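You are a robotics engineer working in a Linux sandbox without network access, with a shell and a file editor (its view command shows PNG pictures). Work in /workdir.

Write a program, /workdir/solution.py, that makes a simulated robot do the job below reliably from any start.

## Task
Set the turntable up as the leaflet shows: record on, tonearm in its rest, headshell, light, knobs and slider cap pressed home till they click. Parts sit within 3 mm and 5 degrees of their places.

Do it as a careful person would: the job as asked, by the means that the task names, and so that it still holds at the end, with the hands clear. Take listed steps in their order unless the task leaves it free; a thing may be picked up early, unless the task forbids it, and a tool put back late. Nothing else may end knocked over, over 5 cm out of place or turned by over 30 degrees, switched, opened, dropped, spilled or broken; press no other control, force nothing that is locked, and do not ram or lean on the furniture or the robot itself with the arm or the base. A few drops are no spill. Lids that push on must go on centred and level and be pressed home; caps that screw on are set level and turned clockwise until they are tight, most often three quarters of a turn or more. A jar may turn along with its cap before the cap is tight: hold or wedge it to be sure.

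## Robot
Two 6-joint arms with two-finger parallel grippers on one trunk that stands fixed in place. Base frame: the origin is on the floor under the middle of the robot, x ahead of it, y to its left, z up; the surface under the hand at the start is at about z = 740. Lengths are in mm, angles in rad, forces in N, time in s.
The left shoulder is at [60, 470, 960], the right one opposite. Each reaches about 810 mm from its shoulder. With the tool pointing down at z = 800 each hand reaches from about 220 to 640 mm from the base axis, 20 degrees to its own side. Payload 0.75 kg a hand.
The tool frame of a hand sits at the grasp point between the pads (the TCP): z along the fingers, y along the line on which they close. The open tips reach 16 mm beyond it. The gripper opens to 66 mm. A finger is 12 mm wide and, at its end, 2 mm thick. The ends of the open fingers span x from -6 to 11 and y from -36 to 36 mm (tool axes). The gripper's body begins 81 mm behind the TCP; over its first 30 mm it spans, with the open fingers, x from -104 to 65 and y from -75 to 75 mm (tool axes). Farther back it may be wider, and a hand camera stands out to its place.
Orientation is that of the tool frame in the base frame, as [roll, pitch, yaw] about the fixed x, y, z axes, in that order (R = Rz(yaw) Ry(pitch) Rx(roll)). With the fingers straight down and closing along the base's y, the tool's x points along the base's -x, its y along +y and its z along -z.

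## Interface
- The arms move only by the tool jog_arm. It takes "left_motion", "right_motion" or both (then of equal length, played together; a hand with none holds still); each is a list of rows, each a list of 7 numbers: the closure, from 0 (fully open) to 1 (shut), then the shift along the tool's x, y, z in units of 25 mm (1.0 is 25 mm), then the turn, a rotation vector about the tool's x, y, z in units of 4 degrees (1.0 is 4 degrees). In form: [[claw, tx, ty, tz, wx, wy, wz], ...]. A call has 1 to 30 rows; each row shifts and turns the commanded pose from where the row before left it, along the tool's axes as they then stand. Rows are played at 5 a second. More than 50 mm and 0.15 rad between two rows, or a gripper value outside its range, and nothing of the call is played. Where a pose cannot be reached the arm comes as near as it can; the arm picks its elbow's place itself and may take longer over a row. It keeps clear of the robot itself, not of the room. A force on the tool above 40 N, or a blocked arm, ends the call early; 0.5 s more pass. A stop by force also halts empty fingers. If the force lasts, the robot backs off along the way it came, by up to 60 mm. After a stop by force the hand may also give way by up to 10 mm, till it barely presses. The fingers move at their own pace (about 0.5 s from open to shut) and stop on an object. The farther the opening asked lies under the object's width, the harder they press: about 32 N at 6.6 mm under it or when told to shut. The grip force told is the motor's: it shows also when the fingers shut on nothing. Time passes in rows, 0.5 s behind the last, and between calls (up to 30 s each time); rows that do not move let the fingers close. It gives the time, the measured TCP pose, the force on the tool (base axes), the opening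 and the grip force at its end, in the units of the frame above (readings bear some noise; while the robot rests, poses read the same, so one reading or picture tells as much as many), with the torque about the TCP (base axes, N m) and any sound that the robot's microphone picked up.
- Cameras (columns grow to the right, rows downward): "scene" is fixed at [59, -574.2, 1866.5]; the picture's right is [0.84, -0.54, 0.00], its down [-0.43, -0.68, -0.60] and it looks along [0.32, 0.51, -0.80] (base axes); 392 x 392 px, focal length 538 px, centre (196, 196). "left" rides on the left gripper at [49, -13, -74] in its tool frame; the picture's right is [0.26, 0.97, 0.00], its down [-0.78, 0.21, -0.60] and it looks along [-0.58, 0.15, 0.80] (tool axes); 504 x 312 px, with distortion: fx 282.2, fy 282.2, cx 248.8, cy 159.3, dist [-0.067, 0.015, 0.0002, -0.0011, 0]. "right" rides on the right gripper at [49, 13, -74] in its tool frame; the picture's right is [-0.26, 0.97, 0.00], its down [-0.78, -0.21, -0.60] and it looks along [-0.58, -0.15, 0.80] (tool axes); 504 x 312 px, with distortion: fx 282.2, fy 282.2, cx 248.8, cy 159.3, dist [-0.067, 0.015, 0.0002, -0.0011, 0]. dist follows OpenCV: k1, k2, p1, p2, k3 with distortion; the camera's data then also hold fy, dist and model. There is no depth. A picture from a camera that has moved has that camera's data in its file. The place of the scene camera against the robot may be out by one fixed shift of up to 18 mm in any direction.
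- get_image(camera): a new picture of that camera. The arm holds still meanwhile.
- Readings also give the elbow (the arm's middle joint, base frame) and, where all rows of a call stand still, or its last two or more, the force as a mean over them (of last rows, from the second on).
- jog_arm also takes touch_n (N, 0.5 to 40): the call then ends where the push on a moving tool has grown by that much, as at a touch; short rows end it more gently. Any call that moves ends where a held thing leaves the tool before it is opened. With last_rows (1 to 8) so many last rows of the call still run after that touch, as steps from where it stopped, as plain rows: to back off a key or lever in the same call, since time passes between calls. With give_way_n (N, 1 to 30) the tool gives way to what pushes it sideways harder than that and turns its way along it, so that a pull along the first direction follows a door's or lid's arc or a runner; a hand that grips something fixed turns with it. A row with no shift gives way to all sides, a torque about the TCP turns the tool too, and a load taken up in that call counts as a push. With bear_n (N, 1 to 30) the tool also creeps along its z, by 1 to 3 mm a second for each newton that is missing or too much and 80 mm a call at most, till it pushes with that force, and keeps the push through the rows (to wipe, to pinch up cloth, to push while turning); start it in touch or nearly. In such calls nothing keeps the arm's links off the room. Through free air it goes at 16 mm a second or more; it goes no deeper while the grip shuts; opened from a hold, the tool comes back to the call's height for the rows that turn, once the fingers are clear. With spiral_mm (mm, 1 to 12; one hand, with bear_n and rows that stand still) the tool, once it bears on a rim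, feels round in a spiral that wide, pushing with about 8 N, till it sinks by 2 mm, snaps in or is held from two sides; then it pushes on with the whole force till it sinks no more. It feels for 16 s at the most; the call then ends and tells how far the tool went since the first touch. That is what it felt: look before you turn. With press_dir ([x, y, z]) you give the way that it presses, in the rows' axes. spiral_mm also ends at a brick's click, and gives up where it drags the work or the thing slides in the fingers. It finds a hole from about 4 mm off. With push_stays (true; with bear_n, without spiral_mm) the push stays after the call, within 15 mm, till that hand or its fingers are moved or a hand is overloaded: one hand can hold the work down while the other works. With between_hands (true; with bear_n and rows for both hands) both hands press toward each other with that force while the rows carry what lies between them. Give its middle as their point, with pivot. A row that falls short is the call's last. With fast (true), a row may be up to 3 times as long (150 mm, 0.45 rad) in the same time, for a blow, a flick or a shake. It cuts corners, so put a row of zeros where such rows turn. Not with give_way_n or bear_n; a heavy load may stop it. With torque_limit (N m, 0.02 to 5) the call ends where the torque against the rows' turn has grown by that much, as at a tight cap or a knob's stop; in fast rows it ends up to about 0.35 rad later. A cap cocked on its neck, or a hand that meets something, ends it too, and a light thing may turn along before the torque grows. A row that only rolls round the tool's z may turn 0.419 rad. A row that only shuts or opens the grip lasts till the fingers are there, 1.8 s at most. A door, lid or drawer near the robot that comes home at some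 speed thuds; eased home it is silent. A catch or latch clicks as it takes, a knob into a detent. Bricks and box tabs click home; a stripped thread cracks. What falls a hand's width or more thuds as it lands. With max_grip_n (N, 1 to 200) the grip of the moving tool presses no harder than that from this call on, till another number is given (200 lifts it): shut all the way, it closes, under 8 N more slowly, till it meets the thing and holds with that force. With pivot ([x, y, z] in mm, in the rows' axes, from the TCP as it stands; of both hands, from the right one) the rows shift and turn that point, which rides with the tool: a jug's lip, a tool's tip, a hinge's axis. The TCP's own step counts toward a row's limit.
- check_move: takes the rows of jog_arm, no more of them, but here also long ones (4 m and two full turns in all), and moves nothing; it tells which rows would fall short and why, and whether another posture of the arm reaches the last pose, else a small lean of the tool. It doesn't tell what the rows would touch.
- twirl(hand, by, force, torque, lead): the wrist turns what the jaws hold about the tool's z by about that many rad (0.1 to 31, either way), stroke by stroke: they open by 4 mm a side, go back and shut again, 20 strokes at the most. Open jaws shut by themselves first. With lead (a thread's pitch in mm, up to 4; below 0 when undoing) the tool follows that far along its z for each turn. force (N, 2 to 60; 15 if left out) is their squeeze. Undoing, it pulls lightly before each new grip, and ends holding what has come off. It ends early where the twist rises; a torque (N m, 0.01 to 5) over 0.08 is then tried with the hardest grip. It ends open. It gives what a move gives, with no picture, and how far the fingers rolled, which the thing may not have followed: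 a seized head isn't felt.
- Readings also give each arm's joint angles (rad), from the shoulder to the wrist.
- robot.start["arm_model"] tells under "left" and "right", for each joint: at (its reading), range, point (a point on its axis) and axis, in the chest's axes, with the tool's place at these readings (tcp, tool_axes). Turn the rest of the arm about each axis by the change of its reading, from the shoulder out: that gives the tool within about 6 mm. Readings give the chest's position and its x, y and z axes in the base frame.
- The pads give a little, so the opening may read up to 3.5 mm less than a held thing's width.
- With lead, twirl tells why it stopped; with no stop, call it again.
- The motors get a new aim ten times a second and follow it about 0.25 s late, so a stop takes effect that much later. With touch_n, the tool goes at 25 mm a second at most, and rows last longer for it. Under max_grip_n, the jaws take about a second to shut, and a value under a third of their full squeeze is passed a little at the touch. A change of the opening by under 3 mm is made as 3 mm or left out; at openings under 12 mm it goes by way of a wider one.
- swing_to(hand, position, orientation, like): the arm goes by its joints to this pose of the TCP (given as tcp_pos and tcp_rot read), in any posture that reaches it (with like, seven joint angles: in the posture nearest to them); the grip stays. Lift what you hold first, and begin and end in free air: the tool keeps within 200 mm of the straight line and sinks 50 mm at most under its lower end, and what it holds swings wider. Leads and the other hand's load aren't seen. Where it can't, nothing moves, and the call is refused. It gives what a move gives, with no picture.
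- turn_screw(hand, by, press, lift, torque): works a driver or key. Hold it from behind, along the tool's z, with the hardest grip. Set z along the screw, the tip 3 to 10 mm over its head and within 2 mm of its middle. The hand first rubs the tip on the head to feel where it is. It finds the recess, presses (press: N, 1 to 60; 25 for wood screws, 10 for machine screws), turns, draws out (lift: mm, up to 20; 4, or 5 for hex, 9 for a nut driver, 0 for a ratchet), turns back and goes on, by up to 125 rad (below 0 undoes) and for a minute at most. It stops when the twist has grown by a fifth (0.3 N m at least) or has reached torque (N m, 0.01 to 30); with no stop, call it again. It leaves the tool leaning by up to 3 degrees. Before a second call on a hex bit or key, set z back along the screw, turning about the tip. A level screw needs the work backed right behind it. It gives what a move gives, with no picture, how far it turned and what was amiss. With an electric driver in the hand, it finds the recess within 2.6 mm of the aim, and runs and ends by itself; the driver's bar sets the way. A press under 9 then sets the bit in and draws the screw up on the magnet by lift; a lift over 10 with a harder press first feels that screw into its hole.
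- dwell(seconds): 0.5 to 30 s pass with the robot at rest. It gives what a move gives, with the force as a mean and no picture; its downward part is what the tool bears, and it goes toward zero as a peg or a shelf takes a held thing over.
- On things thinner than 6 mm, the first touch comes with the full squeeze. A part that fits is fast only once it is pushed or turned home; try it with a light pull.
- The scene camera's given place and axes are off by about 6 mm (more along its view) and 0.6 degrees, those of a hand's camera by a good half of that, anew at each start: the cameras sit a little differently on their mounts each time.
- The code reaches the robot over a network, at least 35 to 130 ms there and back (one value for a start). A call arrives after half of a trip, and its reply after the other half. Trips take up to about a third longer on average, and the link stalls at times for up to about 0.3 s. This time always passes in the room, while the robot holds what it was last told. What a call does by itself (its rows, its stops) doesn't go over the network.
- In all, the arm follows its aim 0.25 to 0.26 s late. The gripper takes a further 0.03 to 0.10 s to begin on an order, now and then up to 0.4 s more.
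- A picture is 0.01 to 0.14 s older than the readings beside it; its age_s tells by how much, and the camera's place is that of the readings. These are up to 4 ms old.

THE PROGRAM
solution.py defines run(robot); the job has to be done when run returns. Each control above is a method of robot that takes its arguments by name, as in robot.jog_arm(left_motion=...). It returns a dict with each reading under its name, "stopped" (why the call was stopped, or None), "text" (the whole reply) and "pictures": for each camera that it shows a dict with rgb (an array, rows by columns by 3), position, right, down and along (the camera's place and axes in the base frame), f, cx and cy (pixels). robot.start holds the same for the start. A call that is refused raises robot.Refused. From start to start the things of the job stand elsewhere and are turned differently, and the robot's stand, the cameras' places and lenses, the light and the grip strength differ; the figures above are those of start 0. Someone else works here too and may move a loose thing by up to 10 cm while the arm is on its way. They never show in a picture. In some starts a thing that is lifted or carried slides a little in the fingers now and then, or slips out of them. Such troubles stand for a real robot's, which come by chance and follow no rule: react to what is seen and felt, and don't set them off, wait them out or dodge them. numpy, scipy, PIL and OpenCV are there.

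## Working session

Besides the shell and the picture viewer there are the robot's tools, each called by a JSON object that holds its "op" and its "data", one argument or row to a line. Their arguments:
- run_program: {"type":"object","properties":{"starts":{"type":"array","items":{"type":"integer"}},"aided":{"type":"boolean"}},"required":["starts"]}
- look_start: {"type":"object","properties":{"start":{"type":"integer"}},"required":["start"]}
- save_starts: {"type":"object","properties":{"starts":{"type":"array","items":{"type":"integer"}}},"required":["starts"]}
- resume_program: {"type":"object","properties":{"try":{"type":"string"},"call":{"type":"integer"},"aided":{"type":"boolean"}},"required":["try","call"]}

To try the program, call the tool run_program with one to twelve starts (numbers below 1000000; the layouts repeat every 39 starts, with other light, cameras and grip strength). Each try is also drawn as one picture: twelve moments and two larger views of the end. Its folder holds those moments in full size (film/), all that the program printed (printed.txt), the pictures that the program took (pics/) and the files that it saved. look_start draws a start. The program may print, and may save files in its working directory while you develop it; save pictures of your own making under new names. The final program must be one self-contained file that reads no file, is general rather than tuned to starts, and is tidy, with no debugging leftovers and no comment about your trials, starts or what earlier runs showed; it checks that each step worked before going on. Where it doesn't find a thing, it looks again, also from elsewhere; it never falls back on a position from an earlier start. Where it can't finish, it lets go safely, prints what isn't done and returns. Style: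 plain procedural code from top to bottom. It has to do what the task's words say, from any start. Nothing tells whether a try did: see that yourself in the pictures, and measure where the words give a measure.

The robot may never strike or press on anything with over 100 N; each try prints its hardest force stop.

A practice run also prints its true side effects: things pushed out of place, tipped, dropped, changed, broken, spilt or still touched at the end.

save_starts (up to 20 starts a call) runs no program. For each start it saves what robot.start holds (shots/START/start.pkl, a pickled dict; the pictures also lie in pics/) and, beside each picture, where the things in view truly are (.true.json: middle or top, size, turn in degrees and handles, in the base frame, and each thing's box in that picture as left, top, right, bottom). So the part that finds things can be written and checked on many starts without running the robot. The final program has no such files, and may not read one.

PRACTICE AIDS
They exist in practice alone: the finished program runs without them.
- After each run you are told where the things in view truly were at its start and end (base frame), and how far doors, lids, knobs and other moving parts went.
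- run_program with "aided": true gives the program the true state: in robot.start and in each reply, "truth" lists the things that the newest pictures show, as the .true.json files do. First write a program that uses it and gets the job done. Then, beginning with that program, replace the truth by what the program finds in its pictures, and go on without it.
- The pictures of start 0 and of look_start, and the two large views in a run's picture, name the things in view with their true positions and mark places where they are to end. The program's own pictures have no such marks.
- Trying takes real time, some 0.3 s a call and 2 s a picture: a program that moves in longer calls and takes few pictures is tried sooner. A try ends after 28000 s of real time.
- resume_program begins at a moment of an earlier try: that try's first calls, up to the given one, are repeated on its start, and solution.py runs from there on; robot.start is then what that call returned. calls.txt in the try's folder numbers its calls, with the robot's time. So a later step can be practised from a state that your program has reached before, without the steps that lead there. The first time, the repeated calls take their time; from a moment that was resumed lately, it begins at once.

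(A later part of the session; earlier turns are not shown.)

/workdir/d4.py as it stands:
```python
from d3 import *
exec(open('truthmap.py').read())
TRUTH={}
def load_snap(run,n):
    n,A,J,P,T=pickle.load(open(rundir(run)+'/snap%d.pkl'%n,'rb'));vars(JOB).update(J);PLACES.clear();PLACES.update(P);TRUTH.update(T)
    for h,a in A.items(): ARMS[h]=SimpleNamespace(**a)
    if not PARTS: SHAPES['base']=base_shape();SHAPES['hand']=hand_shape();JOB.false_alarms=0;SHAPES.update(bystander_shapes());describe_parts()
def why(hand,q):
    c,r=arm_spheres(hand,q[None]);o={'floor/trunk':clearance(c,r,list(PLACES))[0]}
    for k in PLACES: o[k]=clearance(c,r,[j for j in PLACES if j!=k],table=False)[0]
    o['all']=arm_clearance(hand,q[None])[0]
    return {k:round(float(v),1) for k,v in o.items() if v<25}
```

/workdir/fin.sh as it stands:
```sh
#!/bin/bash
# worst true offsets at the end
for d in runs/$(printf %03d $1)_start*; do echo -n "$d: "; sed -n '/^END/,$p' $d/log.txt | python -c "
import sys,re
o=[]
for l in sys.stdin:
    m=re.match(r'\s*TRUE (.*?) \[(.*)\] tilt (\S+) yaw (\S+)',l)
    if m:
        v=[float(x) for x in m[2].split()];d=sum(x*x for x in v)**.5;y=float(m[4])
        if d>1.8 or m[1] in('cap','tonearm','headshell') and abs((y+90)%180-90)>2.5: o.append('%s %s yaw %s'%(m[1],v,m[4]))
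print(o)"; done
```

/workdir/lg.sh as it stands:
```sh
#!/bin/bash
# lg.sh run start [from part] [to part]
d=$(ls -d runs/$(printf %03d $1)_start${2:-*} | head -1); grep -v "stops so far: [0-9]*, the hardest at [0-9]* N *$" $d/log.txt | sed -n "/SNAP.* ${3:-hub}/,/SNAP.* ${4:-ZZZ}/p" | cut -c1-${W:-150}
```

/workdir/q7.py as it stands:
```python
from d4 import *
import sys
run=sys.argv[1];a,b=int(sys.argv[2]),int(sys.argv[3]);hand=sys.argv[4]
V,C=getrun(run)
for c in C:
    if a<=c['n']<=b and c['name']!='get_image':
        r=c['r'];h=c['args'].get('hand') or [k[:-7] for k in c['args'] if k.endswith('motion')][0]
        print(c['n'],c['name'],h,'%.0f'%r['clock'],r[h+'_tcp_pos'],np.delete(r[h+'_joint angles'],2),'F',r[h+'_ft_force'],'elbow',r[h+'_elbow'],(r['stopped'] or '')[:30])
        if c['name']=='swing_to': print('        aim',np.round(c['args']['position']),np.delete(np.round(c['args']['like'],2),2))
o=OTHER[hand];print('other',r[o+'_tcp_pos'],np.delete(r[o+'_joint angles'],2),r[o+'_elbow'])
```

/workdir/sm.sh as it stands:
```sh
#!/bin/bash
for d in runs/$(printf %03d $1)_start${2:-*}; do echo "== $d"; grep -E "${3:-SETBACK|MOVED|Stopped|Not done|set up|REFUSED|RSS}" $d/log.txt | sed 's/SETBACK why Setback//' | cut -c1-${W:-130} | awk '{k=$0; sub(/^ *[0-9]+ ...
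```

{"op": "run_program", "data": {
  "starts": [209,211,212,213,216,217,218,219,220,221,222,223],
  "aided": true
}}

```text
start 209: the program ran to its end; ended at 1021 s after 639 calls; force stops 0; side effects: none; picture: runs/044_start209/film.png
truly, at the start (base frame, mm): turntable base middle [469.0, -47.0, 780.0], turned 91.0 degrees; spindle hub middle [302.0, -130.0, 761.0], turned 53.0 degrees; platter middle [294.0, 348.0, 747.0], turned 120.0 degrees; slipmat middle [555.0, 236.0, 832.0], turned -83.0 degrees; single adapter middle [229.0, -230.0, 748.0], turned 14.0 degrees; vinyl record middle [612.0, 244.0, 835.0], turned -83.0 degrees; tonearm middle [445.0, -248.0, 753.0], turned -82.0 degrees; counterweight middle [440.0, -323.0, 770.0], turned -89.0 degrees; headshell middle [211.0, -153.0, 749.0], turned -120.0 degrees; target light middle [420.0, -433.0, 747.0], turned 123.0 degrees; red knob middle [292.0, -20.0, 749.0], turned 67.0 degrees; yellow knob middle [379.0, -351.0, 749.0], turned 88.0 degrees; blue knob middle [306.0, 94.0, 749.0], turned -81.0 degrees; slider cap middle [369.0, -401.0, 747.0], turned -105.0 degrees; parts block middle [465.0, -322.0, 750.0], turned -89.0 degrees; record rack middle [584.0, 240.0, 760.0], turned -83.0 degrees
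truly, at the end (base frame, mm): turntable base middle [467.0, -46.0, 780.0], turned 91.0 degrees; single adapter middle [456.0, -110.0, 817.0], turned -124.0 degrees; vinyl record middle [456.0, -109.0, 810.0], turned -105.0 degrees; tonearm middle [442.0, 12.0, 810.0], turned 90.0 degrees; counterweight middle [387.0, 11.0, 816.0], turned -90.0 degrees; headshell middle [535.0, 13.0, 812.0], turned 91.0 degrees; target light middle [551.0, -41.0, 813.0], turned -122.0 degrees; red knob middle [394.0, 79.0, 797.0], turned 78.0 degrees; yellow knob middle [444.0, 80.0, 797.0], turned -59.0 degrees; blue knob middle [494.0, 81.0, 797.0], turned -69.0 degrees; slider cap middle [546.0, 82.0, 796.0], turned 90.0 degrees

start 211: the program ran to its end; ended at 1093 s after 670 calls; force stops 0; side effects: none; picture: runs/044_start211/film.png
truly, at the start (base frame, mm): turntable base middle [476.0, -38.0, 780.0], turned 91.0 degrees; spindle hub middle [273.0, 117.0, 761.0], turned -67.0 degrees; platter middle [341.0, 301.0, 747.0], turned 130.0 degrees; slipmat middle [501.0, 257.0, 832.0], turned -99.0 degrees; vinyl record middle [559.0, 248.0, 835.0], turned -99.0 degrees; tonearm middle [507.0, -241.0, 753.0], turned -95.0 degrees; counterweight middle [541.0, -344.0, 770.0], turned -60.0 degrees; headshell middle [274.0, -194.0, 749.0], turned -126.0 degrees; target light middle [375.0, -396.0, 747.0], turned 19.0 degrees; red knob middle [363.0, -246.0, 749.0], turned -94.0 degrees; yellow knob middle [321.0, -272.0, 749.0], turned 80.0 degrees; blue knob middle [329.0, -67.0, 749.0], turned 155.0 degrees; slider cap middle [267.0, -307.0, 747.0], turned -111.0 degrees; parts block middle [562.0, -331.0, 750.0], turned -60.0 degrees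; record rack middle [531.0, 252.0, 760.0], turned -99.0 degrees
truly, at the end (base frame, mm): turntable base middle [475.0, -37.0, 780.0], turned 91.0 degrees; single adapter middle [464.0, -102.0, 817.0], turned 40.0 degrees; vinyl record middle [464.0, -101.0, 810.0], turned 36.0 degrees; tonearm middle [448.0, 20.0, 810.0], turned 92.0 degrees; counterweight middle [396.0, 19.0, 816.0], turned -88.0 degrees; headshell middle [541.0, 22.0, 812.0], turned 92.0 degrees; target light middle [559.0, -32.0, 813.0], turned -172.0 degrees; red knob middle [400.0, 87.0, 797.0], turned 167.0 degrees; yellow knob middle [450.0, 88.0, 797.0], turned -66.0 degrees; blue knob middle [500.0, 89.0, 797.0], turned 166.0 degrees; slider cap middle [551.0, 90.0, 796.0], turned 91.0 degrees

start 212: the program ran to its end; ended at 1036 s after 602 calls; force stops 0; side effects: none; picture: runs/044_start212/film.png
truly, at the start (base frame, mm): turntable base middle [445.0, -78.0, 780.0], turned -90.0 degrees; spindle hub middle [263.0, -23.0, 761.0], turned -104.0 degrees; platter middle [305.0, 213.0, 747.0], turned -2.0 degrees; slipmat middle [448.0, 250.0, 832.0], turned -99.0 degrees; single adapter middle [209.0, -241.0, 748.0], turned -154.0 degrees; vinyl record middle [506.0, 241.0, 835.0], turned -99.0 degrees; tonearm middle [485.0, -323.0, 753.0], turned -104.0 degrees; counterweight middle [423.0, -417.0, 770.0], turned -99.0 degrees; headshell middle [268.0, -303.0, 749.0], turned -120.0 degrees; target light middle [264.0, -452.0, 747.0], turned 32.0 degrees; red knob middle [293.0, -130.0, 749.0], turned -139.0 degrees; yellow knob middle [207.0, -173.0, 749.0], turned -110.0 degrees; blue knob middle [238.0, -126.0, 749.0], turned 29.0 degrees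; slider cap middle [434.0, -511.0, 747.0], turned 179.0 degrees; record rack middle [477.0, 245.0, 760.0], turned -99.0 degrees; parts block middle [448.0, -421.0, 750.0], turned -99.0 degrees
truly, at the end (base frame, mm): turntable base middle [444.0, -78.0, 780.0], turned -90.0 degrees; spindle hub middle [456.0, -14.0, 808.0], turned -167.0 degrees; platter middle [456.0, -14.0, 799.0], turned 102.0 degrees; single adapter middle [456.0, -14.0, 817.0], turned 65.0 degrees; vinyl record middle [455.0, -13.0, 810.0], turned 40.0 degrees; tonearm middle [470.0, -136.0, 810.0], turned -89.0 degrees; counterweight middle [523.0, -135.0, 816.0], turned 91.0 degrees; headshell middle [377.0, -137.0, 812.0], turned -89.0 degrees; target light middle [360.0, -82.0, 813.0], turned -78.0 degrees; red knob middle [517.0, -203.0, 797.0], turned -29.0 degrees; yellow knob middle [467.0, -204.0, 797.0], turned 110.0 degrees; blue knob middle [417.0, -204.0, 797.0], turned 0.0 degrees; slider cap middle [365.0, -204.0, 796.0], turned -90.0 degrees

start 213: the program ran to its end; ended at 1061 s after 654 calls; force stops 0; side effects: none; picture: runs/044_start213/film.png
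truly, at the start (base frame, mm): turntable base middle [439.0, 122.0, 780.0], turned -87.0 degrees; spindle hub middle [245.0, 296.0, 761.0], turned -76.0 degrees; platter middle [295.0, 468.0, 747.0], turned -18.0 degrees; slipmat middle [522.0, 414.0, 832.0], turned -120.0 degrees; single adapter middle [282.0, 107.0, 748.0], turned -92.0 degrees; vinyl record middle [573.0, 386.0, 835.0], turned -120.0 degrees; tonearm middle [433.0, -81.0, 753.0], turned -86.0 degrees; counterweight middle [479.0, -161.0, 770.0], turned -118.0 degrees; headshell middle [311.0, -125.0, 749.0], turned -82.0 degrees; target light middle [653.0, -246.0, 747.0], turned 162.0 degrees; red knob middle [254.0, 169.0, 749.0], turned 107.0 degrees; yellow knob middle [229.0, 227.0, 749.0], turned 67.0 degrees; blue knob middle [417.0, -252.0, 749.0], turned -165.0 degrees; slider cap middle [208.0, 35.0, 747.0], turned -48.0 degrees; parts block middle [501.0, -172.0, 750.0], turned -118.0 degrees; record rack middle [548.0, 400.0, 760.0], turned -120.0 degrees
truly, at the end (base frame, mm): turntable base middle [439.0, 122.0, 780.0], turned -87.0 degrees; platter middle [448.0, 186.0, 799.0], turned -147.0 degrees; single adapter middle [448.0, 187.0, 817.0], turned -71.0 degrees; vinyl record middle [448.0, 187.0, 810.0], turned -162.0 degrees; tonearm middle [467.0, 65.0, 810.0], turned -87.0 degrees; counterweight middle [520.0, 68.0, 816.0], turned -87.0 degrees; headshell middle [374.0, 60.0, 812.0], turned -87.0 degrees; target light middle [355.0, 114.0, 813.0], turned -92.0 degrees; red knob middle [517.0, 0.0, 797.0], turned -151.0 degrees; yellow knob middle [467.0, -3.0, 797.0], turned -132.0 degrees; blue knob middle [418.0, -5.0, 797.0], turned 59.0 degrees; slider cap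 middle [366.0, -8.0, 796.0], turned -87.0 degrees

start 216: the program ran to its end; ended at 964 s after 588 calls; force stops 0; side effects: none; picture: runs/044_start216/film.png
truly, at the start (base frame, mm): turntable base middle [500.0, 20.0, 780.0], turned -88.0 degrees; spindle hub middle [306.0, 164.0, 761.0], turned 56.0 degrees; platter middle [339.0, 311.0, 747.0], turned -6.0 degrees; slipmat middle [580.0, 326.0, 832.0], turned -116.0 degrees; single adapter middle [293.0, 32.0, 748.0], turned -75.0 degrees; vinyl record middle [632.0, 301.0, 835.0], turned -116.0 degrees; tonearm middle [481.0, -185.0, 753.0], turned -97.0 degrees; counterweight middle [507.0, -273.0, 770.0], turned -90.0 degrees; headshell middle [429.0, -251.0, 749.0], turned -119.0 degrees; target light middle [630.0, -310.0, 747.0], turned 119.0 degrees; red knob middle [356.0, -191.0, 749.0], turned 180.0 degrees; yellow knob middle [396.0, -343.0, 749.0], turned -126.0 degrees; blue knob middle [338.0, -62.0, 749.0], turned 178.0 degrees; slider cap middle [327.0, -244.0, 747.0], turned 26.0 degrees; parts block middle [532.0, -272.0, 750.0], turned -90.0 degrees
truly, at the end (base frame, mm): turntable base middle [500.0, 20.0, 780.0], turned -88.0 degrees; spindle hub middle [510.0, 84.0, 808.0], turned -71.0 degrees; platter middle [510.0, 84.0, 799.0], turned -169.0 degrees; single adapter middle [510.0, 84.0, 817.0], turned -3.0 degrees; vinyl record middle [510.0, 84.0, 810.0], turned 87.0 degrees; tonearm middle [526.0, -38.0, 810.0], turned -88.0 degrees; counterweight middle [580.0, -36.0, 816.0], turned -88.0 degrees; headshell middle [433.0, -41.0, 812.0], turned -88.0 degrees; target light middle [416.0, 13.0, 813.0], turned -164.0 degrees; red knob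 middle [576.0, -104.0, 797.0], turned 63.0 degrees; yellow knob middle [526.0, -106.0, 797.0], turned 105.0 degrees; blue knob middle [476.0, -107.0, 797.0], turned 169.0 degrees; slider cap middle [424.0, -109.0, 796.0], turned -90.0 degrees

start 217: the program ran to its end; ended at 932 s after 569 calls; force stops 0; side effects: none; picture: runs/044_start217/film.png
truly, at the start (base frame, mm): turntable base middle [442.0, 6.0, 780.0], turned -91.0 degrees; spindle hub middle [240.0, 128.0, 761.0], turned 78.0 degrees; platter middle [282.0, 285.0, 747.0], turned 108.0 degrees; slipmat middle [447.0, 305.0, 832.0], turned -107.0 degrees; single adapter middle [200.0, -68.0, 748.0], turned -95.0 degrees; vinyl record middle [503.0, 288.0, 835.0], turned -107.0 degrees; tonearm middle [438.0, -193.0, 753.0], turned -92.0 degrees; counterweight middle [452.0, -261.0, 770.0], turned -97.0 degrees; headshell middle [277.0, -151.0, 749.0], turned -114.0 degrees; target light middle [634.0, -287.0, 747.0], turned -180.0 degrees; red knob middle [266.0, 10.0, 749.0], turned 27.0 degrees; yellow knob middle [267.0, -260.0, 749.0], turned 137.0 degrees; blue knob middle [336.0, -266.0, 749.0], turned 12.0 degrees; slider cap middle [408.0, -326.0, 747.0], turned -94.0 degrees; record rack middle [475.0, 296.0, 760.0], turned -107.0 degrees; parts block middle [477.0, -263.0, 750.0], turned -97.0 degrees
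truly, at the end (base frame, mm): turntable base middle [442.0, 6.0, 780.0], turned -91.0 degrees; spindle hub middle [456.0, 70.0, 808.0], turned -60.0 degrees; single adapter middle [455.0, 70.0, 817.0], turned 45.0 degrees; vinyl record middle [455.0, 70.0, 810.0], turned 39.0 degrees; tonearm middle [466.0, -53.0, 810.0], turned -91.0 degrees; counterweight middle [518.0, -54.0, 816.0], turned -91.0 degrees; headshell middle [373.0, -50.0, 812.0], turned -92.0 degrees; target light middle [358.0, 3.0, 813.0], turned -106.0 degrees; red knob middle [512.0, -122.0, 797.0], turned -2.0 degrees; yellow knob middle [462.0, -121.0, 797.0], turned -84.0 degrees; blue knob middle [412.0, -120.0, 797.0], turned -138.0 degrees; slider cap middle [360.0, -119.0, 796.0], turned -90.0 degrees

start 218: the program ran to its end; ended at 1061 s after 668 calls; force stops 0; side effects: none; picture: runs/044_start218/film.png
truly, at the start (base frame, mm): turntable base middle [430.0, 30.0, 780.0], turned -93.0 degrees; spindle hub middle [244.0, 210.0, 761.0], turned -158.0 degrees; platter middle [304.0, 381.0, 747.0], turned -179.0 degrees; slipmat middle [458.0, 354.0, 832.0], turned -103.0 degrees; single adapter middle [216.0, 125.0, 748.0], turned -149.0 degrees; vinyl record middle [515.0, 341.0, 835.0], turned -103.0 degrees; tonearm middle [457.0, -183.0, 753.0], turned -86.0 degrees; counterweight middle [445.0, -284.0, 770.0], turned -87.0 degrees; headshell middle [208.0, -69.0, 749.0], turned -81.0 degrees; target light middle [335.0, -209.0, 747.0], turned 45.0 degrees; red knob middle [231.0, -191.0, 749.0], turned 95.0 degrees; yellow knob middle [220.0, -125.0, 749.0], turned 7.0 degrees; blue knob middle [288.0, -296.0, 749.0], turned 59.0 degrees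; slider cap middle [610.0, -288.0, 747.0], turned -111.0 degrees; record rack middle [487.0, 347.0, 760.0], turned -103.0 degrees; parts block middle [470.0, -282.0, 750.0], turned -87.0 degrees
truly, at the end (base frame, mm): turntable base middle [430.0, 30.0, 780.0], turned -93.0 degrees; spindle hub middle [445.0, 94.0, 808.0], turned 65.0 degrees; platter middle [445.0, 93.0, 799.0], turned 19.0 degrees; slipmat middle [445.0, 94.0, 808.0], turned -147.0 degrees; single adapter middle [445.0, 94.0, 817.0], turned -9.0 degrees; vinyl record middle [445.0, 94.0, 810.0], turned -153.0 degrees; tonearm middle [452.0, -29.0, 810.0], turned -92.0 degrees; counterweight middle [504.0, -31.0, 816.0], turned 88.0 degrees; headshell middle [359.0, -25.0, 812.0], turned -93.0 degrees; target light middle [346.0, 31.0, 813.0], turned 84.0 degrees; red knob middle [496.0, -99.0, 797.0], turned -47.0 degrees; yellow knob middle [446.0, -97.0, 797.0], turned -135.0 degrees; blue knob middle [396.0, -94.0, 797.0], turned -115.0 degrees; slider cap middle [344.0, -91.0, 796.0], turned -95.0 degrees

start 219: the program ran to its end; ended at 1238 s after 757 calls; force stops 0; side effects: none; picture: runs/044_start219/film.png
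truly, at the start (base frame, mm): turntable base middle [524.0, -41.0, 780.0], turned -90.0 degrees; spindle hub middle [352.0, 97.0, 761.0], turned -105.0 degrees; platter middle [398.0, 247.0, 747.0], turned 96.0 degrees; slipmat middle [623.0, 239.0, 832.0], turned -94.0 degrees; single adapter middle [325.0, -41.0, 748.0], turned 139.0 degrees; vinyl record middle [681.0, 235.0, 835.0], turned -94.0 degrees; tonearm middle [549.0, -245.0, 753.0], turned -80.0 degrees; counterweight middle [565.0, -321.0, 770.0], turned -91.0 degrees; headshell middle [365.0, -200.0, 749.0], turned -111.0 degrees; target light middle [319.0, -124.0, 747.0], turned 126.0 degrees; red knob middle [531.0, -407.0, 749.0], turned 101.0 degrees; yellow knob middle [438.0, -278.0, 749.0], turned -40.0 degrees; blue knob middle [369.0, -347.0, 749.0], turned 139.0 degrees; slider cap middle [672.0, -179.0, 747.0], turned -94.0 degrees; parts block middle [590.0, -321.0, 750.0], turned -91.0 degrees
truly, at the end (base frame, mm): turntable base middle [501.0, -24.0, 780.0], turned -99.0 degrees; spindle hub middle [523.0, 37.0, 808.0], turned 143.0 degrees; platter middle [523.0, 37.0, 799.0], turned -18.0 degrees; single adapter middle [523.0, 37.0, 817.0], turned 154.0 degrees; vinyl record middle [523.0, 37.0, 810.0], turned 12.0 degrees; tonearm middle [517.0, -85.0, 810.0], turned -100.0 degrees; counterweight middle [569.0, -94.0, 816.0], turned -100.0 degrees; headshell middle [425.0, -70.0, 812.0], turned -100.0 degrees; target light middle [418.0, -15.0, 813.0], turned -163.0 degrees; red knob middle [553.0, -160.0, 797.0], turned 63.0 degrees; yellow knob middle [503.0, -152.0, 797.0], turned -49.0 degrees; blue knob middle [454.0, -144.0, 797.0], turned 10.0 degrees; slider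 cap middle [403.0, -136.0, 796.0], turned -102.0 degrees

start 220: the program ran to its end; ended at 1145 s after 725 calls; force stops 0; side effects: none; picture: runs/044_start220/film.png
truly, at the start (base frame, mm): turntable base middle [448.0, 53.0, 780.0], turned 92.0 degrees; spindle hub middle [271.0, 282.0, 761.0], turned 173.0 degrees; platter middle [316.0, 422.0, 747.0], turned 101.0 degrees; slipmat middle [484.0, 407.0, 832.0], turned -117.0 degrees; single adapter middle [264.0, 110.0, 748.0], turned 130.0 degrees; vinyl record middle [536.0, 381.0, 835.0], turned -117.0 degrees; tonearm middle [447.0, -182.0, 753.0], turned -91.0 degrees; counterweight middle [472.0, -263.0, 770.0], turned -103.0 degrees; headshell middle [383.0, -139.0, 749.0], turned -93.0 degrees; target light middle [555.0, -183.0, 747.0], turned -104.0 degrees; red knob middle [334.0, -231.0, 749.0], turned 11.0 degrees; yellow knob middle [279.0, -1.0, 749.0], turned 61.0 degrees; blue knob middle [296.0, -101.0, 749.0], turned -167.0 degrees; slider cap middle [277.0, -294.0, 747.0], turned -61.0 degrees; parts block middle [497.0, -267.0, 750.0], turned -103.0 degrees; record rack middle [510.0, 394.0, 760.0], turned -117.0 degrees
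truly, at the end (base frame, mm): turntable base middle [471.0, 48.0, 780.0], turned 84.0 degrees; single adapter middle [453.0, -14.0, 817.0], turned -36.0 degrees; vinyl record middle [453.0, -13.0, 810.0], turned -141.0 degrees; tonearm middle [453.0, 109.0, 810.0], turned 84.0 degrees; counterweight middle [399.0, 115.0, 816.0], turned -96.0 degrees; headshell middle [545.0, 98.0, 812.0], turned 84.0 degrees; target light middle [555.0, 43.0, 813.0], turned -112.0 degrees; red knob middle [413.0, 181.0, 797.0], turned -73.0 degrees; yellow knob middle [463.0, 176.0, 797.0], turned 84.0 degrees; blue knob middle [512.0, 171.0, 797.0], turned -136.0 degrees; slider cap middle [564.0, 165.0, 796.0], turned 84.0 degrees

start 221: the program ran to its end; ended at 2938 s after 1417 calls; force stops 0; side effects: none; picture: runs/044_start221/film.png
truly, at the start (base frame, mm): turntable base middle [583.0, 12.0, 780.0], turned -87.0 degrees; spindle hub middle [370.0, -203.0, 761.0], turned 130.0 degrees; platter middle [437.0, 410.0, 747.0], turned -157.0 degrees; slipmat middle [608.0, 324.0, 832.0], turned -94.0 degrees; single adapter middle [360.0, -23.0, 748.0], turned -63.0 degrees; vinyl record middle [666.0, 320.0, 835.0], turned -94.0 degrees; tonearm middle [597.0, -190.0, 753.0], turned -85.0 degrees; counterweight middle [629.0, -267.0, 770.0], turned -99.0 degrees; headshell middle [408.0, -93.0, 749.0], turned -108.0 degrees; target light middle [442.0, -211.0, 747.0], turned 112.0 degrees; red knob middle [507.0, -335.0, 749.0], turned -111.0 degrees; yellow knob middle [413.0, -49.0, 749.0], turned 92.0 degrees; blue knob middle [442.0, -332.0, 749.0], turned 28.0 degrees; slider cap middle [595.0, -355.0, 747.0], turned -92.0 degrees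; parts block middle [654.0, -270.0, 750.0], turned -99.0 degrees; record rack middle [637.0, 322.0, 760.0], turned -94.0 degrees
truly, at the end (base frame, mm): turntable base middle [577.0, 61.0, 780.0], turned -87.0 degrees; spindle hub middle [525.0, 326.0, 756.0], turned 97.0 degrees; platter middle [437.0, 410.0, 747.0], turned -157.0 degrees; slipmat middle [619.0, 313.0, 832.0], turned -93.0 degrees; single adapter middle [360.0, -23.0, 748.0], turned -63.0 degrees; vinyl record middle [680.0, 311.0, 835.0], turned -93.0 degrees; tonearm middle [597.0, -190.0, 753.0], turned -85.0 degrees; counterweight middle [629.0, -267.0, 770.0], turned -99.0 degrees; headshell middle [408.0, -93.0, 749.0], turned -108.0 degrees; target light middle [442.0, -211.0, 747.0], turned 112.0 degrees; red knob middle [507.0, -335.0, 749.0], turned -111.0 degrees; yellow knob middle [413.0, -49.0, 749.0], turned 92.0 degrees; blue knob middle [442.0, -332.0, 749.0], turned 28.0 degrees; slider cap middle [595.0, -355.0, 747.0], turned -92.0 degrees

start 222: the program ran to its end; ended at 1001 s after 620 calls; force stops 0; side effects: none; picture: runs/044_start222/film.png
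truly, at the start (base frame, mm): turntable base middle [405.0, -25.0, 780.0], turned -88.0 degrees; spindle hub middle [245.0, 94.0, 761.0], turned 88.0 degrees; platter middle [314.0, 288.0, 747.0], turned 84.0 degrees; slipmat middle [449.0, 256.0, 832.0], turned -85.0 degrees; single adapter middle [229.0, -46.0, 748.0], turned 59.0 degrees; vinyl record middle [507.0, 260.0, 835.0], turned -85.0 degrees; tonearm middle [430.0, -248.0, 753.0], turned -93.0 degrees; counterweight middle [445.0, -337.0, 770.0], turned -105.0 degrees; headshell middle [232.0, -221.0, 749.0], turned -72.0 degrees; target light middle [562.0, -57.0, 747.0], turned -153.0 degrees; red knob middle [316.0, -385.0, 749.0], turned 139.0 degrees; yellow knob middle [215.0, -147.0, 749.0], turned -6.0 degrees; blue knob middle [376.0, -340.0, 749.0], turned 156.0 degrees; slider cap middle [569.0, -286.0, 747.0], turned -164.0 degrees; record rack middle [478.0, 258.0, 760.0], turned -85.0 degrees; parts block middle [469.0, -343.0, 750.0], turned -105.0 degrees
truly, at the end (base frame, mm): turntable base middle [405.0, -25.0, 780.0], turned -88.0 degrees; spindle hub middle [415.0, 39.0, 808.0], turned -128.0 degrees; platter middle [415.0, 40.0, 799.0], turned -47.0 degrees; single adapter middle [414.0, 39.0, 817.0], turned -20.0 degrees; vinyl record middle [414.0, 39.0, 810.0], turned -148.0 degrees; tonearm middle [431.0, -82.0, 810.0], turned -88.0 degrees; counterweight middle [484.0, -80.0, 816.0], turned 92.0 degrees; headshell middle [339.0, -86.0, 812.0], turned -88.0 degrees; target light middle [321.0, -32.0, 813.0], turned -97.0 degrees; red knob middle [481.0, -149.0, 797.0], turned 21.0 degrees; yellow knob middle [431.0, -150.0, 797.0], turned -143.0 degrees; blue knob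 middle [381.0, -152.0, 797.0], turned 38.0 degrees; slider cap middle [329.0, -154.0, 796.0], turned -88.0 degrees

start 223: the program ran to its end; ended at 1110 s after 656 calls; force stops 0; side effects: none; picture: runs/044_start223/film.png
truly, at the start (base frame, mm): turntable base middle [429.0, 24.0, 780.0], turned -84.0 degrees; spindle hub middle [238.0, 132.0, 761.0], turned -66.0 degrees; platter middle [277.0, 416.0, 747.0], turned 107.0 degrees; slipmat middle [422.0, 331.0, 832.0], turned -98.0 degrees; single adapter middle [219.0, -34.0, 748.0], turned -91.0 degrees; vinyl record middle [480.0, 323.0, 835.0], turned -98.0 degrees; tonearm middle [455.0, -187.0, 753.0], turned -88.0 degrees; counterweight middle [437.0, -318.0, 770.0], turned -69.0 degrees; headshell middle [305.0, -190.0, 749.0], turned -85.0 degrees; target light middle [386.0, -231.0, 747.0], turned -8.0 degrees; red knob middle [239.0, -167.0, 749.0], turned -141.0 degrees; yellow knob middle [317.0, -324.0, 749.0], turned 1.0 degrees; blue knob middle [287.0, -277.0, 749.0], turned 116.0 degrees; slider cap middle [453.0, -405.0, 747.0], turned 16.0 degrees; record rack middle [452.0, 327.0, 760.0], turned -98.0 degrees; parts block middle [460.0, -308.0, 750.0], turned -69.0 degrees
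truly, at the end (base frame, mm): turntable base middle [429.0, 24.0, 780.0], turned -84.0 degrees; spindle hub middle [434.0, 89.0, 808.0], turned 160.0 degrees; platter middle [435.0, 89.0, 799.0], turned -43.0 degrees; single adapter middle [434.0, 89.0, 817.0], turned -97.0 degrees; vinyl record middle [434.0, 89.0, 810.0], turned 38.0 degrees; tonearm middle [459.0, -31.0, 810.0], turned -84.0 degrees; counterweight middle [513.0, -26.0, 816.0], turned 96.0 degrees; headshell middle [367.0, -41.0, 812.0], turned -84.0 degrees; target light middle [345.0, 12.0, 813.0], turned -74.0 degrees; red knob middle [513.0, -94.0, 797.0], turned 76.0 degrees; yellow knob middle [463.0, -99.0, 797.0], turned -94.0 degrees; blue knob middle [413.0, -104.0, 797.0], turned 21.0 degrees; slider cap middle [362.0, -109.0, 796.0], turned -85.0 degrees
```

```bash
cd /workdir; ./sm.sh 44 '*' "SETBACK|MOVED|Stopped|Not done|set up|CRASH|look again|towed|force on"; ./fin.sh 44
```

```text
== runs/044_start209
     MOVED 308 tonearm [-1.  1.  5.] turn 4 tilt 89
The turntable is set up.
== runs/044_start211
     MOVED 113 platter [-4. 20.  1.] turn 1 tilt 0
     MOVED 114 platter [-19.  76.  -1.] turn 2 tilt 0
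 116  163 SETBACK why Missing('platter')
     MOVED 311 tonearm [-1.  0.  4.] turn 3 tilt 89
     MOVED 312 tonearm [ 1. -1. -5.] turn -3 tilt 90
The turntable is set up.
== runs/044_start212
  85  131 ('the hand was stopped')
     MOVED 543 target light [ 3. -4.  1.] turn 90 tilt 90
The turntable is set up.
== runs/044_start213
The turntable is set up.
== runs/044_start216
The turntable is set up.
== runs/044_start217
     MOVED 155 vinyl record [-3. -6.  0.] turn 0 tilt 91
     MOVED 192 single adapter [ 0. -2.  3.] turn 0 tilt 0
The turntable is set up.
== runs/044_start218
 371  594 ("the part doesn't go in")
The turntable is set up.
== runs/044_start219
  90  130 ('a swing went astray')
     MOVED 183 vinyl record [ 0. -6.  0.] turn 0 tilt 91
 268  438 towed thing rack wanted [-26.1 10.1 -0.0] way [-23.3 11.5 2.1] turn 20.2
     MOVED 397 headshell [ 29. -41.   0.] turn 1 tilt 90
 400  651 SETBACK why Missing('headshell')
 599  978 towed thing base wanted [-28.6 27.5 0.0] way [-23.5 16.2 0.0] turn -8.9
The turntable is set up.
== runs/044_start220
 180  286 towed thing base wanted [40.2 -0.3 0.0] way [24.3 -4.3 0.0] turn -8.4
The turntable is set up.
== runs/044_start221
     MOVED 82 turntable base [-6. 49.  0.] turn 0 tilt 0
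 116  165 SETBACK why Missing('base')
     MOVED 123 slipmat [13. -5.  0.] turn 1 tilt 89
     MOVED 123 vinyl record [15. -3.  1.] turn 1 tilt 90
 124  177 ('a swing went astray')
     MOVED 124 slipmat [-2. -6.  0.] turn 0 tilt 90
     MOVED 124 vinyl record [-1. -6. -1.] turn 0 tilt 90
     MOVED 125 record rack [13. -3.  0.] turn 1 tilt 0
 310  578 ("the hub isn't to be seen")
   (x7)
Stopped: no headway with the hub (the hub isn't to be seen)
Not done: hub, platter, slipmat, adapter, record, tonearm, counterweight, headshell, red knob, yellow knob, blue knob, cap, light
== runs/044_start222
 195  303 ('the fingers met something on the way to the adapter')
The turntable is set up.
== runs/044_start223
 584  995 ("the part doesn't go in")
The turntable is set up.
runs/044_start209: []
runs/044_start211: ['tonearm [-0.54, 1.5, -0.85] yaw 1', 'cap [-0.35, 1.8, -0.5] yaw 0']
runs/044_start212: []
runs/044_start213: []
runs/044_start216: []
runs/044_start217: []
runs/044_start218: []
runs/044_start219: ['cap [-0.05, 0.73, -0.5] yaw -3']
runs/044_start220: []
runs/044_start221: []
runs/044_start222: []
runs/044_start223: []
```

```bash
cd /workdir; ./lg.sh 44 221 hub | head -60; python q7.py 44_221 76 126 left | cut -c1-170 | grep -v "^ *aim"
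```

```text
SNAP 80 hub
  80   82 PLAN hub 2.6 R23/22(cam below)+L30/30(cam below)
     MOVED 82 turntable base [-6. 49.  0.] turn 0 tilt 0
  85  120 hub v26 support 0.91 count 376 surprise 1.8
  87  124 settled miss [1.0 -0.2 0.3 0.0 -0.1 -0.3]
  88  126 shut width 34.9 wanted 36 miss [0.8 0.6 0.5 0.2 -0.0 -0.2]
  90  128 hub v27 support 0.95 count 385 surprise 1.7
  90  128 hold change [-0.6 -0.9 0.2 0.0 0.2 0.1]
  94  133 hub v28 support 0.96 count 391 surprise 2.0
  94  133 hold change [1.1 -0.0 2.1 -0.4 1.5 -0.1]
  96  136 down miss [-2.4 0.4 -0.9 -0.1 0.1 0.1]
 100  142 hub v29 support 0.92 count 358 surprise 1.7
 100  142 PLAN hub 1.5 L29/30(cam below)
 107  153 hub v30 support 0.94 count 351 surprise 1.3
 109  157 settled miss [0.8 0.4 -0.7 -0.0 0.0 0.2]
 110  159 shut width 35.2 wanted 36 miss [0.4 0.4 -0.6 -0.2 0.1 0.1]
 112  161 hub v31 support 0.98 count 371 surprise 0.7
 112  161 hold change [-0.0 -0.3 -0.4 0.0 -0.4 0.1]
 116  165 base v32 support 0.21 count 262 surprise 2.1
 116  165 base v32 support 0.24 count 246 surprise 3.3
 116  165 SETBACK why Missing('base')
 117  165 hub v33 support 0.93 count 375 surprise 3.6
 117  165 hold change [2.6 -0.1 3.7 -0.4 0.4 0.2]
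 123  175 base v34 support 0.97 count 537 surprise 0.2
 123  175 PLAN hub 0.7 L30/30(cam below)
     MOVED 123 slipmat [13. -5.  0.] turn 1 tilt 89
     MOVED 123 vinyl record [15. -3.  1.] turn 1 tilt 90
     call 124 swing_to heard: thud stopped (left hand): the held thing left the tool; the commanded pose is now the measured one thud
 124  177 SETBACK why Setback('a swing went astray')
     MOVED 124 slipmat [-2. -6.  0.] turn 0 tilt 90
     MOVED 124 vinyl record [-1. -6. -1.] turn 0 tilt 90
     MOVED 125 record rack [13. -3.  0.] turn 1 tilt 0
 129  183 base v35 support 0.00 count 0 surprise 0.0
 132  196 base v36 support 0.00 count 0 surprise 0.0
 135  213 base v37 support 1.00 count 25 surprise 0.5
 138  225 base v38 support 0.00 count 0 surprise 0.0
 141  234 base v39 support 0.00 count 0 surprise 0.0
 144  244 base v40 support 1.00 count 19 surprise 0.4
 147  251 base v41 support 1.00 count 56 surprise 0.7
 150  261 base v42 support 0.00 count 0 surprise 0.0
 153  269 base v43 support 0.98 count 294 surprise 0.7
 156  275 base v44 support 0.98 count 51 surprise 0.6
 159  279 base v45 support 0.97 count 261 surprise 0.7
 162  284 base v46 support 0.98 count 449 surprise 0.6
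 165  288 base v47 support 1.00 count 22 surprise 0.4
 168  292 base v48 support 0.97 count 449 surprise 0.6
 171  298 base v49 support 0.00 count 0 surprise 0.0
 174  303 base v50 support 0.00 count 0 surprise 0.0
 177  307 base v51 support 0.00 count 0 surprise 0.0
 180  311 base v52 support 0.00 count 0 surprise 0.0
 183  316 base v53 support 0.00 count 0 surprise 0.0
 186  328 base v54 support 1.00 count 62 surprise 0.4
 189  335 base v55 support 0.88 count 120 surprise 0.8
 192  347 base v56 support 0.94 count 185 surprise 0.7
 195  358 base v57 support 0.96 count 356 surprise 0.7
 199  364 base v58 support 0.93 count 414 surprise 0.4
 203  370 base v59 support 0.94 count 334 surprise 0.7
 206  377 base v60 support 0.93 count 479 surprise 0.6
 209  383 base v61 support 0.94 count 208 surprise 0.5
 212  388 base v62 support 0.98 count 378 surprise 0.8
76 jog_arm right 79 [439.1, -280.9, 1043.9] [ 0.53 -0.08  1.8  -0.18  0.95 -2.67] F [4.9, 3.4, -0.3] elbow [90.8, -452.1, 1263.8] 
78 swing_to right 80 [548.5, -146.3, 1027.1] [ 0.74  0.53  1.04 -0.53  1.19 -2.11] F [-8.7, -7.3, -2.5] elbow [210.0, -332.1, 1188.1] 
79 jog_arm right 82 [549.0, -146.1, 1027.7] [ 0.74  0.54  1.03 -0.53  1.19 -2.11] F [-8.2, -7.8, -2.8] elbow [210.0, -332.1, 1188.1] 
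81 swing_to left 114 [325.5, 496.7, 1181.6] [-0.1  -0.56  1.75  0.    1.45 -2.6 ] F [2.6, -0.3, 4.4] elbow [-47.0, 458.9, 1246.0] 
82 jog_arm right 115 [550.9, -144.8, 1028.5] [ 0.74  0.54  1.03 -0.53  1.19 -2.1 ] F [2.0, 1.4, 1.7] elbow [211.1, -331.1, 1186.9] 
83 swing_to right 119 [362.8, -189.5, 804.5] [ 0.86  0.62  1.59 -0.26  1.23  2.42] F [0.9, 0.4, 1.8] elbow [205.2, -299.9, 1169.0] 
84 jog_arm right 120 [362.6, -189.6, 804.3] [ 0.86  0.62  1.59 -0.26  1.23  2.42] F [1.1, 0.4, 2.2] elbow [205.2, -299.9, 1169.0] 
86 jog_arm right 122 [366.1, -200.7, 782.0] [ 0.84  0.64  1.64 -0.27  1.14  2.42] F [1.2, 2.1, 2.0] elbow [211.9, -301.1, 1164.9] 
87 jog_arm right 124 [366.3, -206.6, 765.9] [ 0.83  0.67  1.66 -0.28  1.1   2.43] F [0.2, 1.3, 3.1] elbow [217.0, -298.1, 1158.1] 
88 jog_arm right 126 [366.5, -207.3, 765.5] [ 0.83  0.67  1.66 -0.28  1.1   2.43] F [-2.4, -0.8, 4.9] elbow [217.0, -298.1, 1158.1] 
89 jog_arm right 128 [365.2, -207.5, 785.9] [ 0.83  0.63  1.66 -0.27  1.15  2.42] F [0.6, 0.6, -6.0] elbow [211.0, -303.9, 1167.9] 
91 swing_to right 130 [401.0, -60.9, 840.4] [ 0.92  0.64  1.37 -0.15  0.96  1.32] F [-5.5, -7.7, 0.2] elbow [197.1, -289.0, 1164.9] 
92 swing_to right 132 [389.5, 53.0, 786.7] [ 1.02  0.91  1.09 -0.03  0.77  0.21] F [-6.3, -10.0, 1.3] elbow [204.1, -237.9, 1098.1] 
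93 jog_arm right 133 [389.5, 53.4, 786.5] [ 1.02  0.91  1.09 -0.03  0.77  0.21] F [-5.9, -9.9, 0.4] elbow [204.1, -237.9, 1097.1] 
95 jog_arm right 135 [393.3, 52.6, 771.5] [ 1.02  0.92  1.13 -0.06  0.69  0.23] F [1.9, 1.6, 0.4] elbow [205.0, -236.1, 1094.0] 
96 jog_arm right 136 [393.8, 53.3, 769.1] [ 1.02  0.93  1.13 -0.06  0.68  0.23] F [-0.2, -2.3, 5.6] elbow [205.1, -236.0, 1091.9] 
97 jog_arm right 138 [393.9, 52.7, 769.5] [ 1.02  0.93  1.12 -0.07  0.69  0.24] F [-2.6, -3.7, 0.3] elbow [205.1, -236.0, 1091.9] 
98 jog_arm right 140 [394.7, 53.9, 770.2] [ 1.02  0.93  1.12 -0.07  0.68  0.24] F [-0.4, -0.4, -0.2] elbow [205.1, -236.0, 1091.9] 
99 jog_arm right 142 [385.3, 40.1, 807.0] [ 1.02  0.81  1.23 -0.07  0.69  0.25] F [6.1, 9.2, -3.4] elbow [195.1, -251.1, 1125.0] 
101 swing_to right 144 [498.2, -261.8, 1057.2] [ 0.46  0.13  1.49 -0.04  1.07  0.25] F [7.2, 4.3, 1.8] elbow [146.9, -427.0, 1250.0] 
102 swing_to right 146 [326.5, -496.0, 1182.1] [-0.09 -0.55  1.74 -0.01  1.45  0.26] F [3.5, -0.2, 4.1] elbow [-45.8, -460.0, 1247.1] 
103 jog_arm left 147 [323.8, 496.0, 1179.6] [-0.1  -0.56  1.76  0.01  1.45 -2.6 ] F [2.8, -1.7, 1.6] elbow [-48.0, 459.2, 1245.8] 
104 swing_to left 150 [446.8, 327.0, 1057.8] [ 0.5  -0.08  1.76 -0.36  1.09 -0.5 ] F [-3.6, 3.0, -1.1] elbow [90.2, 453.0, 1264.1] 
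105 swing_to left 152 [362.3, 53.0, 804.2] [ 1.11  0.63  1.63 -0.72  0.73  1.6 ] F [-2.8, 6.6, 2.2] elbow [159.0, 268.1, 1167.1] 
106 jog_arm left 153 [362.4, 52.6, 804.2] [ 1.11  0.63  1.63 -0.72  0.73  1.6 ] F [-2.6, 5.7, 0.6] elbow [159.0, 268.1, 1167.1] 
108 jog_arm left 155 [377.0, 51.7, 781.9] [ 1.09  0.7   1.59 -0.74  0.7   1.61] F [-3.3, 5.6, 1.6] elbow [171.1, 257.9, 1151.0] 
109 jog_arm left 157 [383.9, 51.2, 768.0] [ 1.08  0.74  1.56 -0.75  0.69  1.61] F [-2.2, 4.2, 3.4] elbow [177.0, 252.8, 1141.0] 
110 jog_arm left 159 [384.3, 51.3, 768.0] [ 1.08  0.74  1.56 -0.75  0.69  1.61] F [-3.9, 6.4, 2.6] elbow [176.9, 253.2, 1140.0] 
111 jog_arm left 161 [382.6, 55.1, 784.6] [ 1.08  0.7   1.57 -0.71  0.73  1.57] F [0.6, -1.8, -6.8] elbow [174.0, 259.0, 1150.1] 
113 swing_to left 162 [389.5, 41.2, 843.1] [ 1.08  0.59  1.57 -0.7   0.73  1.57] F [1.0, -1.8, -5.7] elbow [163.0, 278.9, 1176.0] 
114 swing_to left 164 [577.3, 83.9, 861.4] [ 0.65  0.81  1.07 -0.02  0.73  0.04] F [-9.8, 6.8, -0.5] elbow [266.0, 315.1, 1125.0] 
115 jog_arm left 165 [577.5, 83.9, 861.5] [ 0.65  0.81  1.07 -0.02  0.73  0.04] F [-7.3, 4.5, -0.9] elbow [266.1, 315.1, 1123.8] 
118 swing_to left 168 [538.9, 338.5, 1083.1] [ 0.27  0.14  1.41 -0.01  1.09  0.04] F [10.1, -2.6, 1.1] elbow [155.9, 443.1, 1249.0] 
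119 swing_to left 169 [326.7, 496.3, 1180.6] [-0.1  -0.55  1.75  0.    1.45  0.03] F [4.4, -1.0, 3.3] elbow [-45.1, 460.0, 1247.1] 
120 swing_to right 172 [500.2, -30.4, 1033.1] [0.78 0.5  1.1  0.   0.86 2.7 ] F [-6.8, -8.4, -2.6] elbow [199.0, -332.0, 1194.9] 
121 jog_arm right 173 [500.5, -30.2, 1033.3] [0.78 0.5  1.09 0.   0.86 2.7 ] F [-7.1, -8.3, -2.2] elbow [199.0, -332.0, 1194.9] 
122 jog_arm right 175 [501.4, -28.8, 1034.7] [0.78 0.5  1.09 0.   0.85 2.7 ] F [-0.1, -1.5, 1.0] elbow [199.0, -332.0, 1194.9] 
124 swing_to left 177 [470.0, 430.1, 1123.9] [ 0.14 -0.13  1.59 -0.09  1.19  0.21] F [5.5, -1.5, 3.8] elbow [78.9, 467.1, 1264.9] stopped (left hand): the held 
125 jog_arm left 178 [469.4, 430.0, 1123.3] [ 0.14 -0.13  1.59 -0.09  1.2   0.21] F [2.4, 0.4, 1.0] elbow [78.9, 467.1, 1264.9] 
126 swing_to left 180 [462.2, 405.1, 983.3] [0.06 0.02 1.84 0.24 1.02 1.8 ] F [1.4, -0.3, 2.3] elbow [127.0, 465.9, 1258.1] 
other [501.4, -28.8, 1034.6] [0.78 0.5  1.09 0.   0.85 2.7 ] [198.9, -330.8, 1195.0]
```

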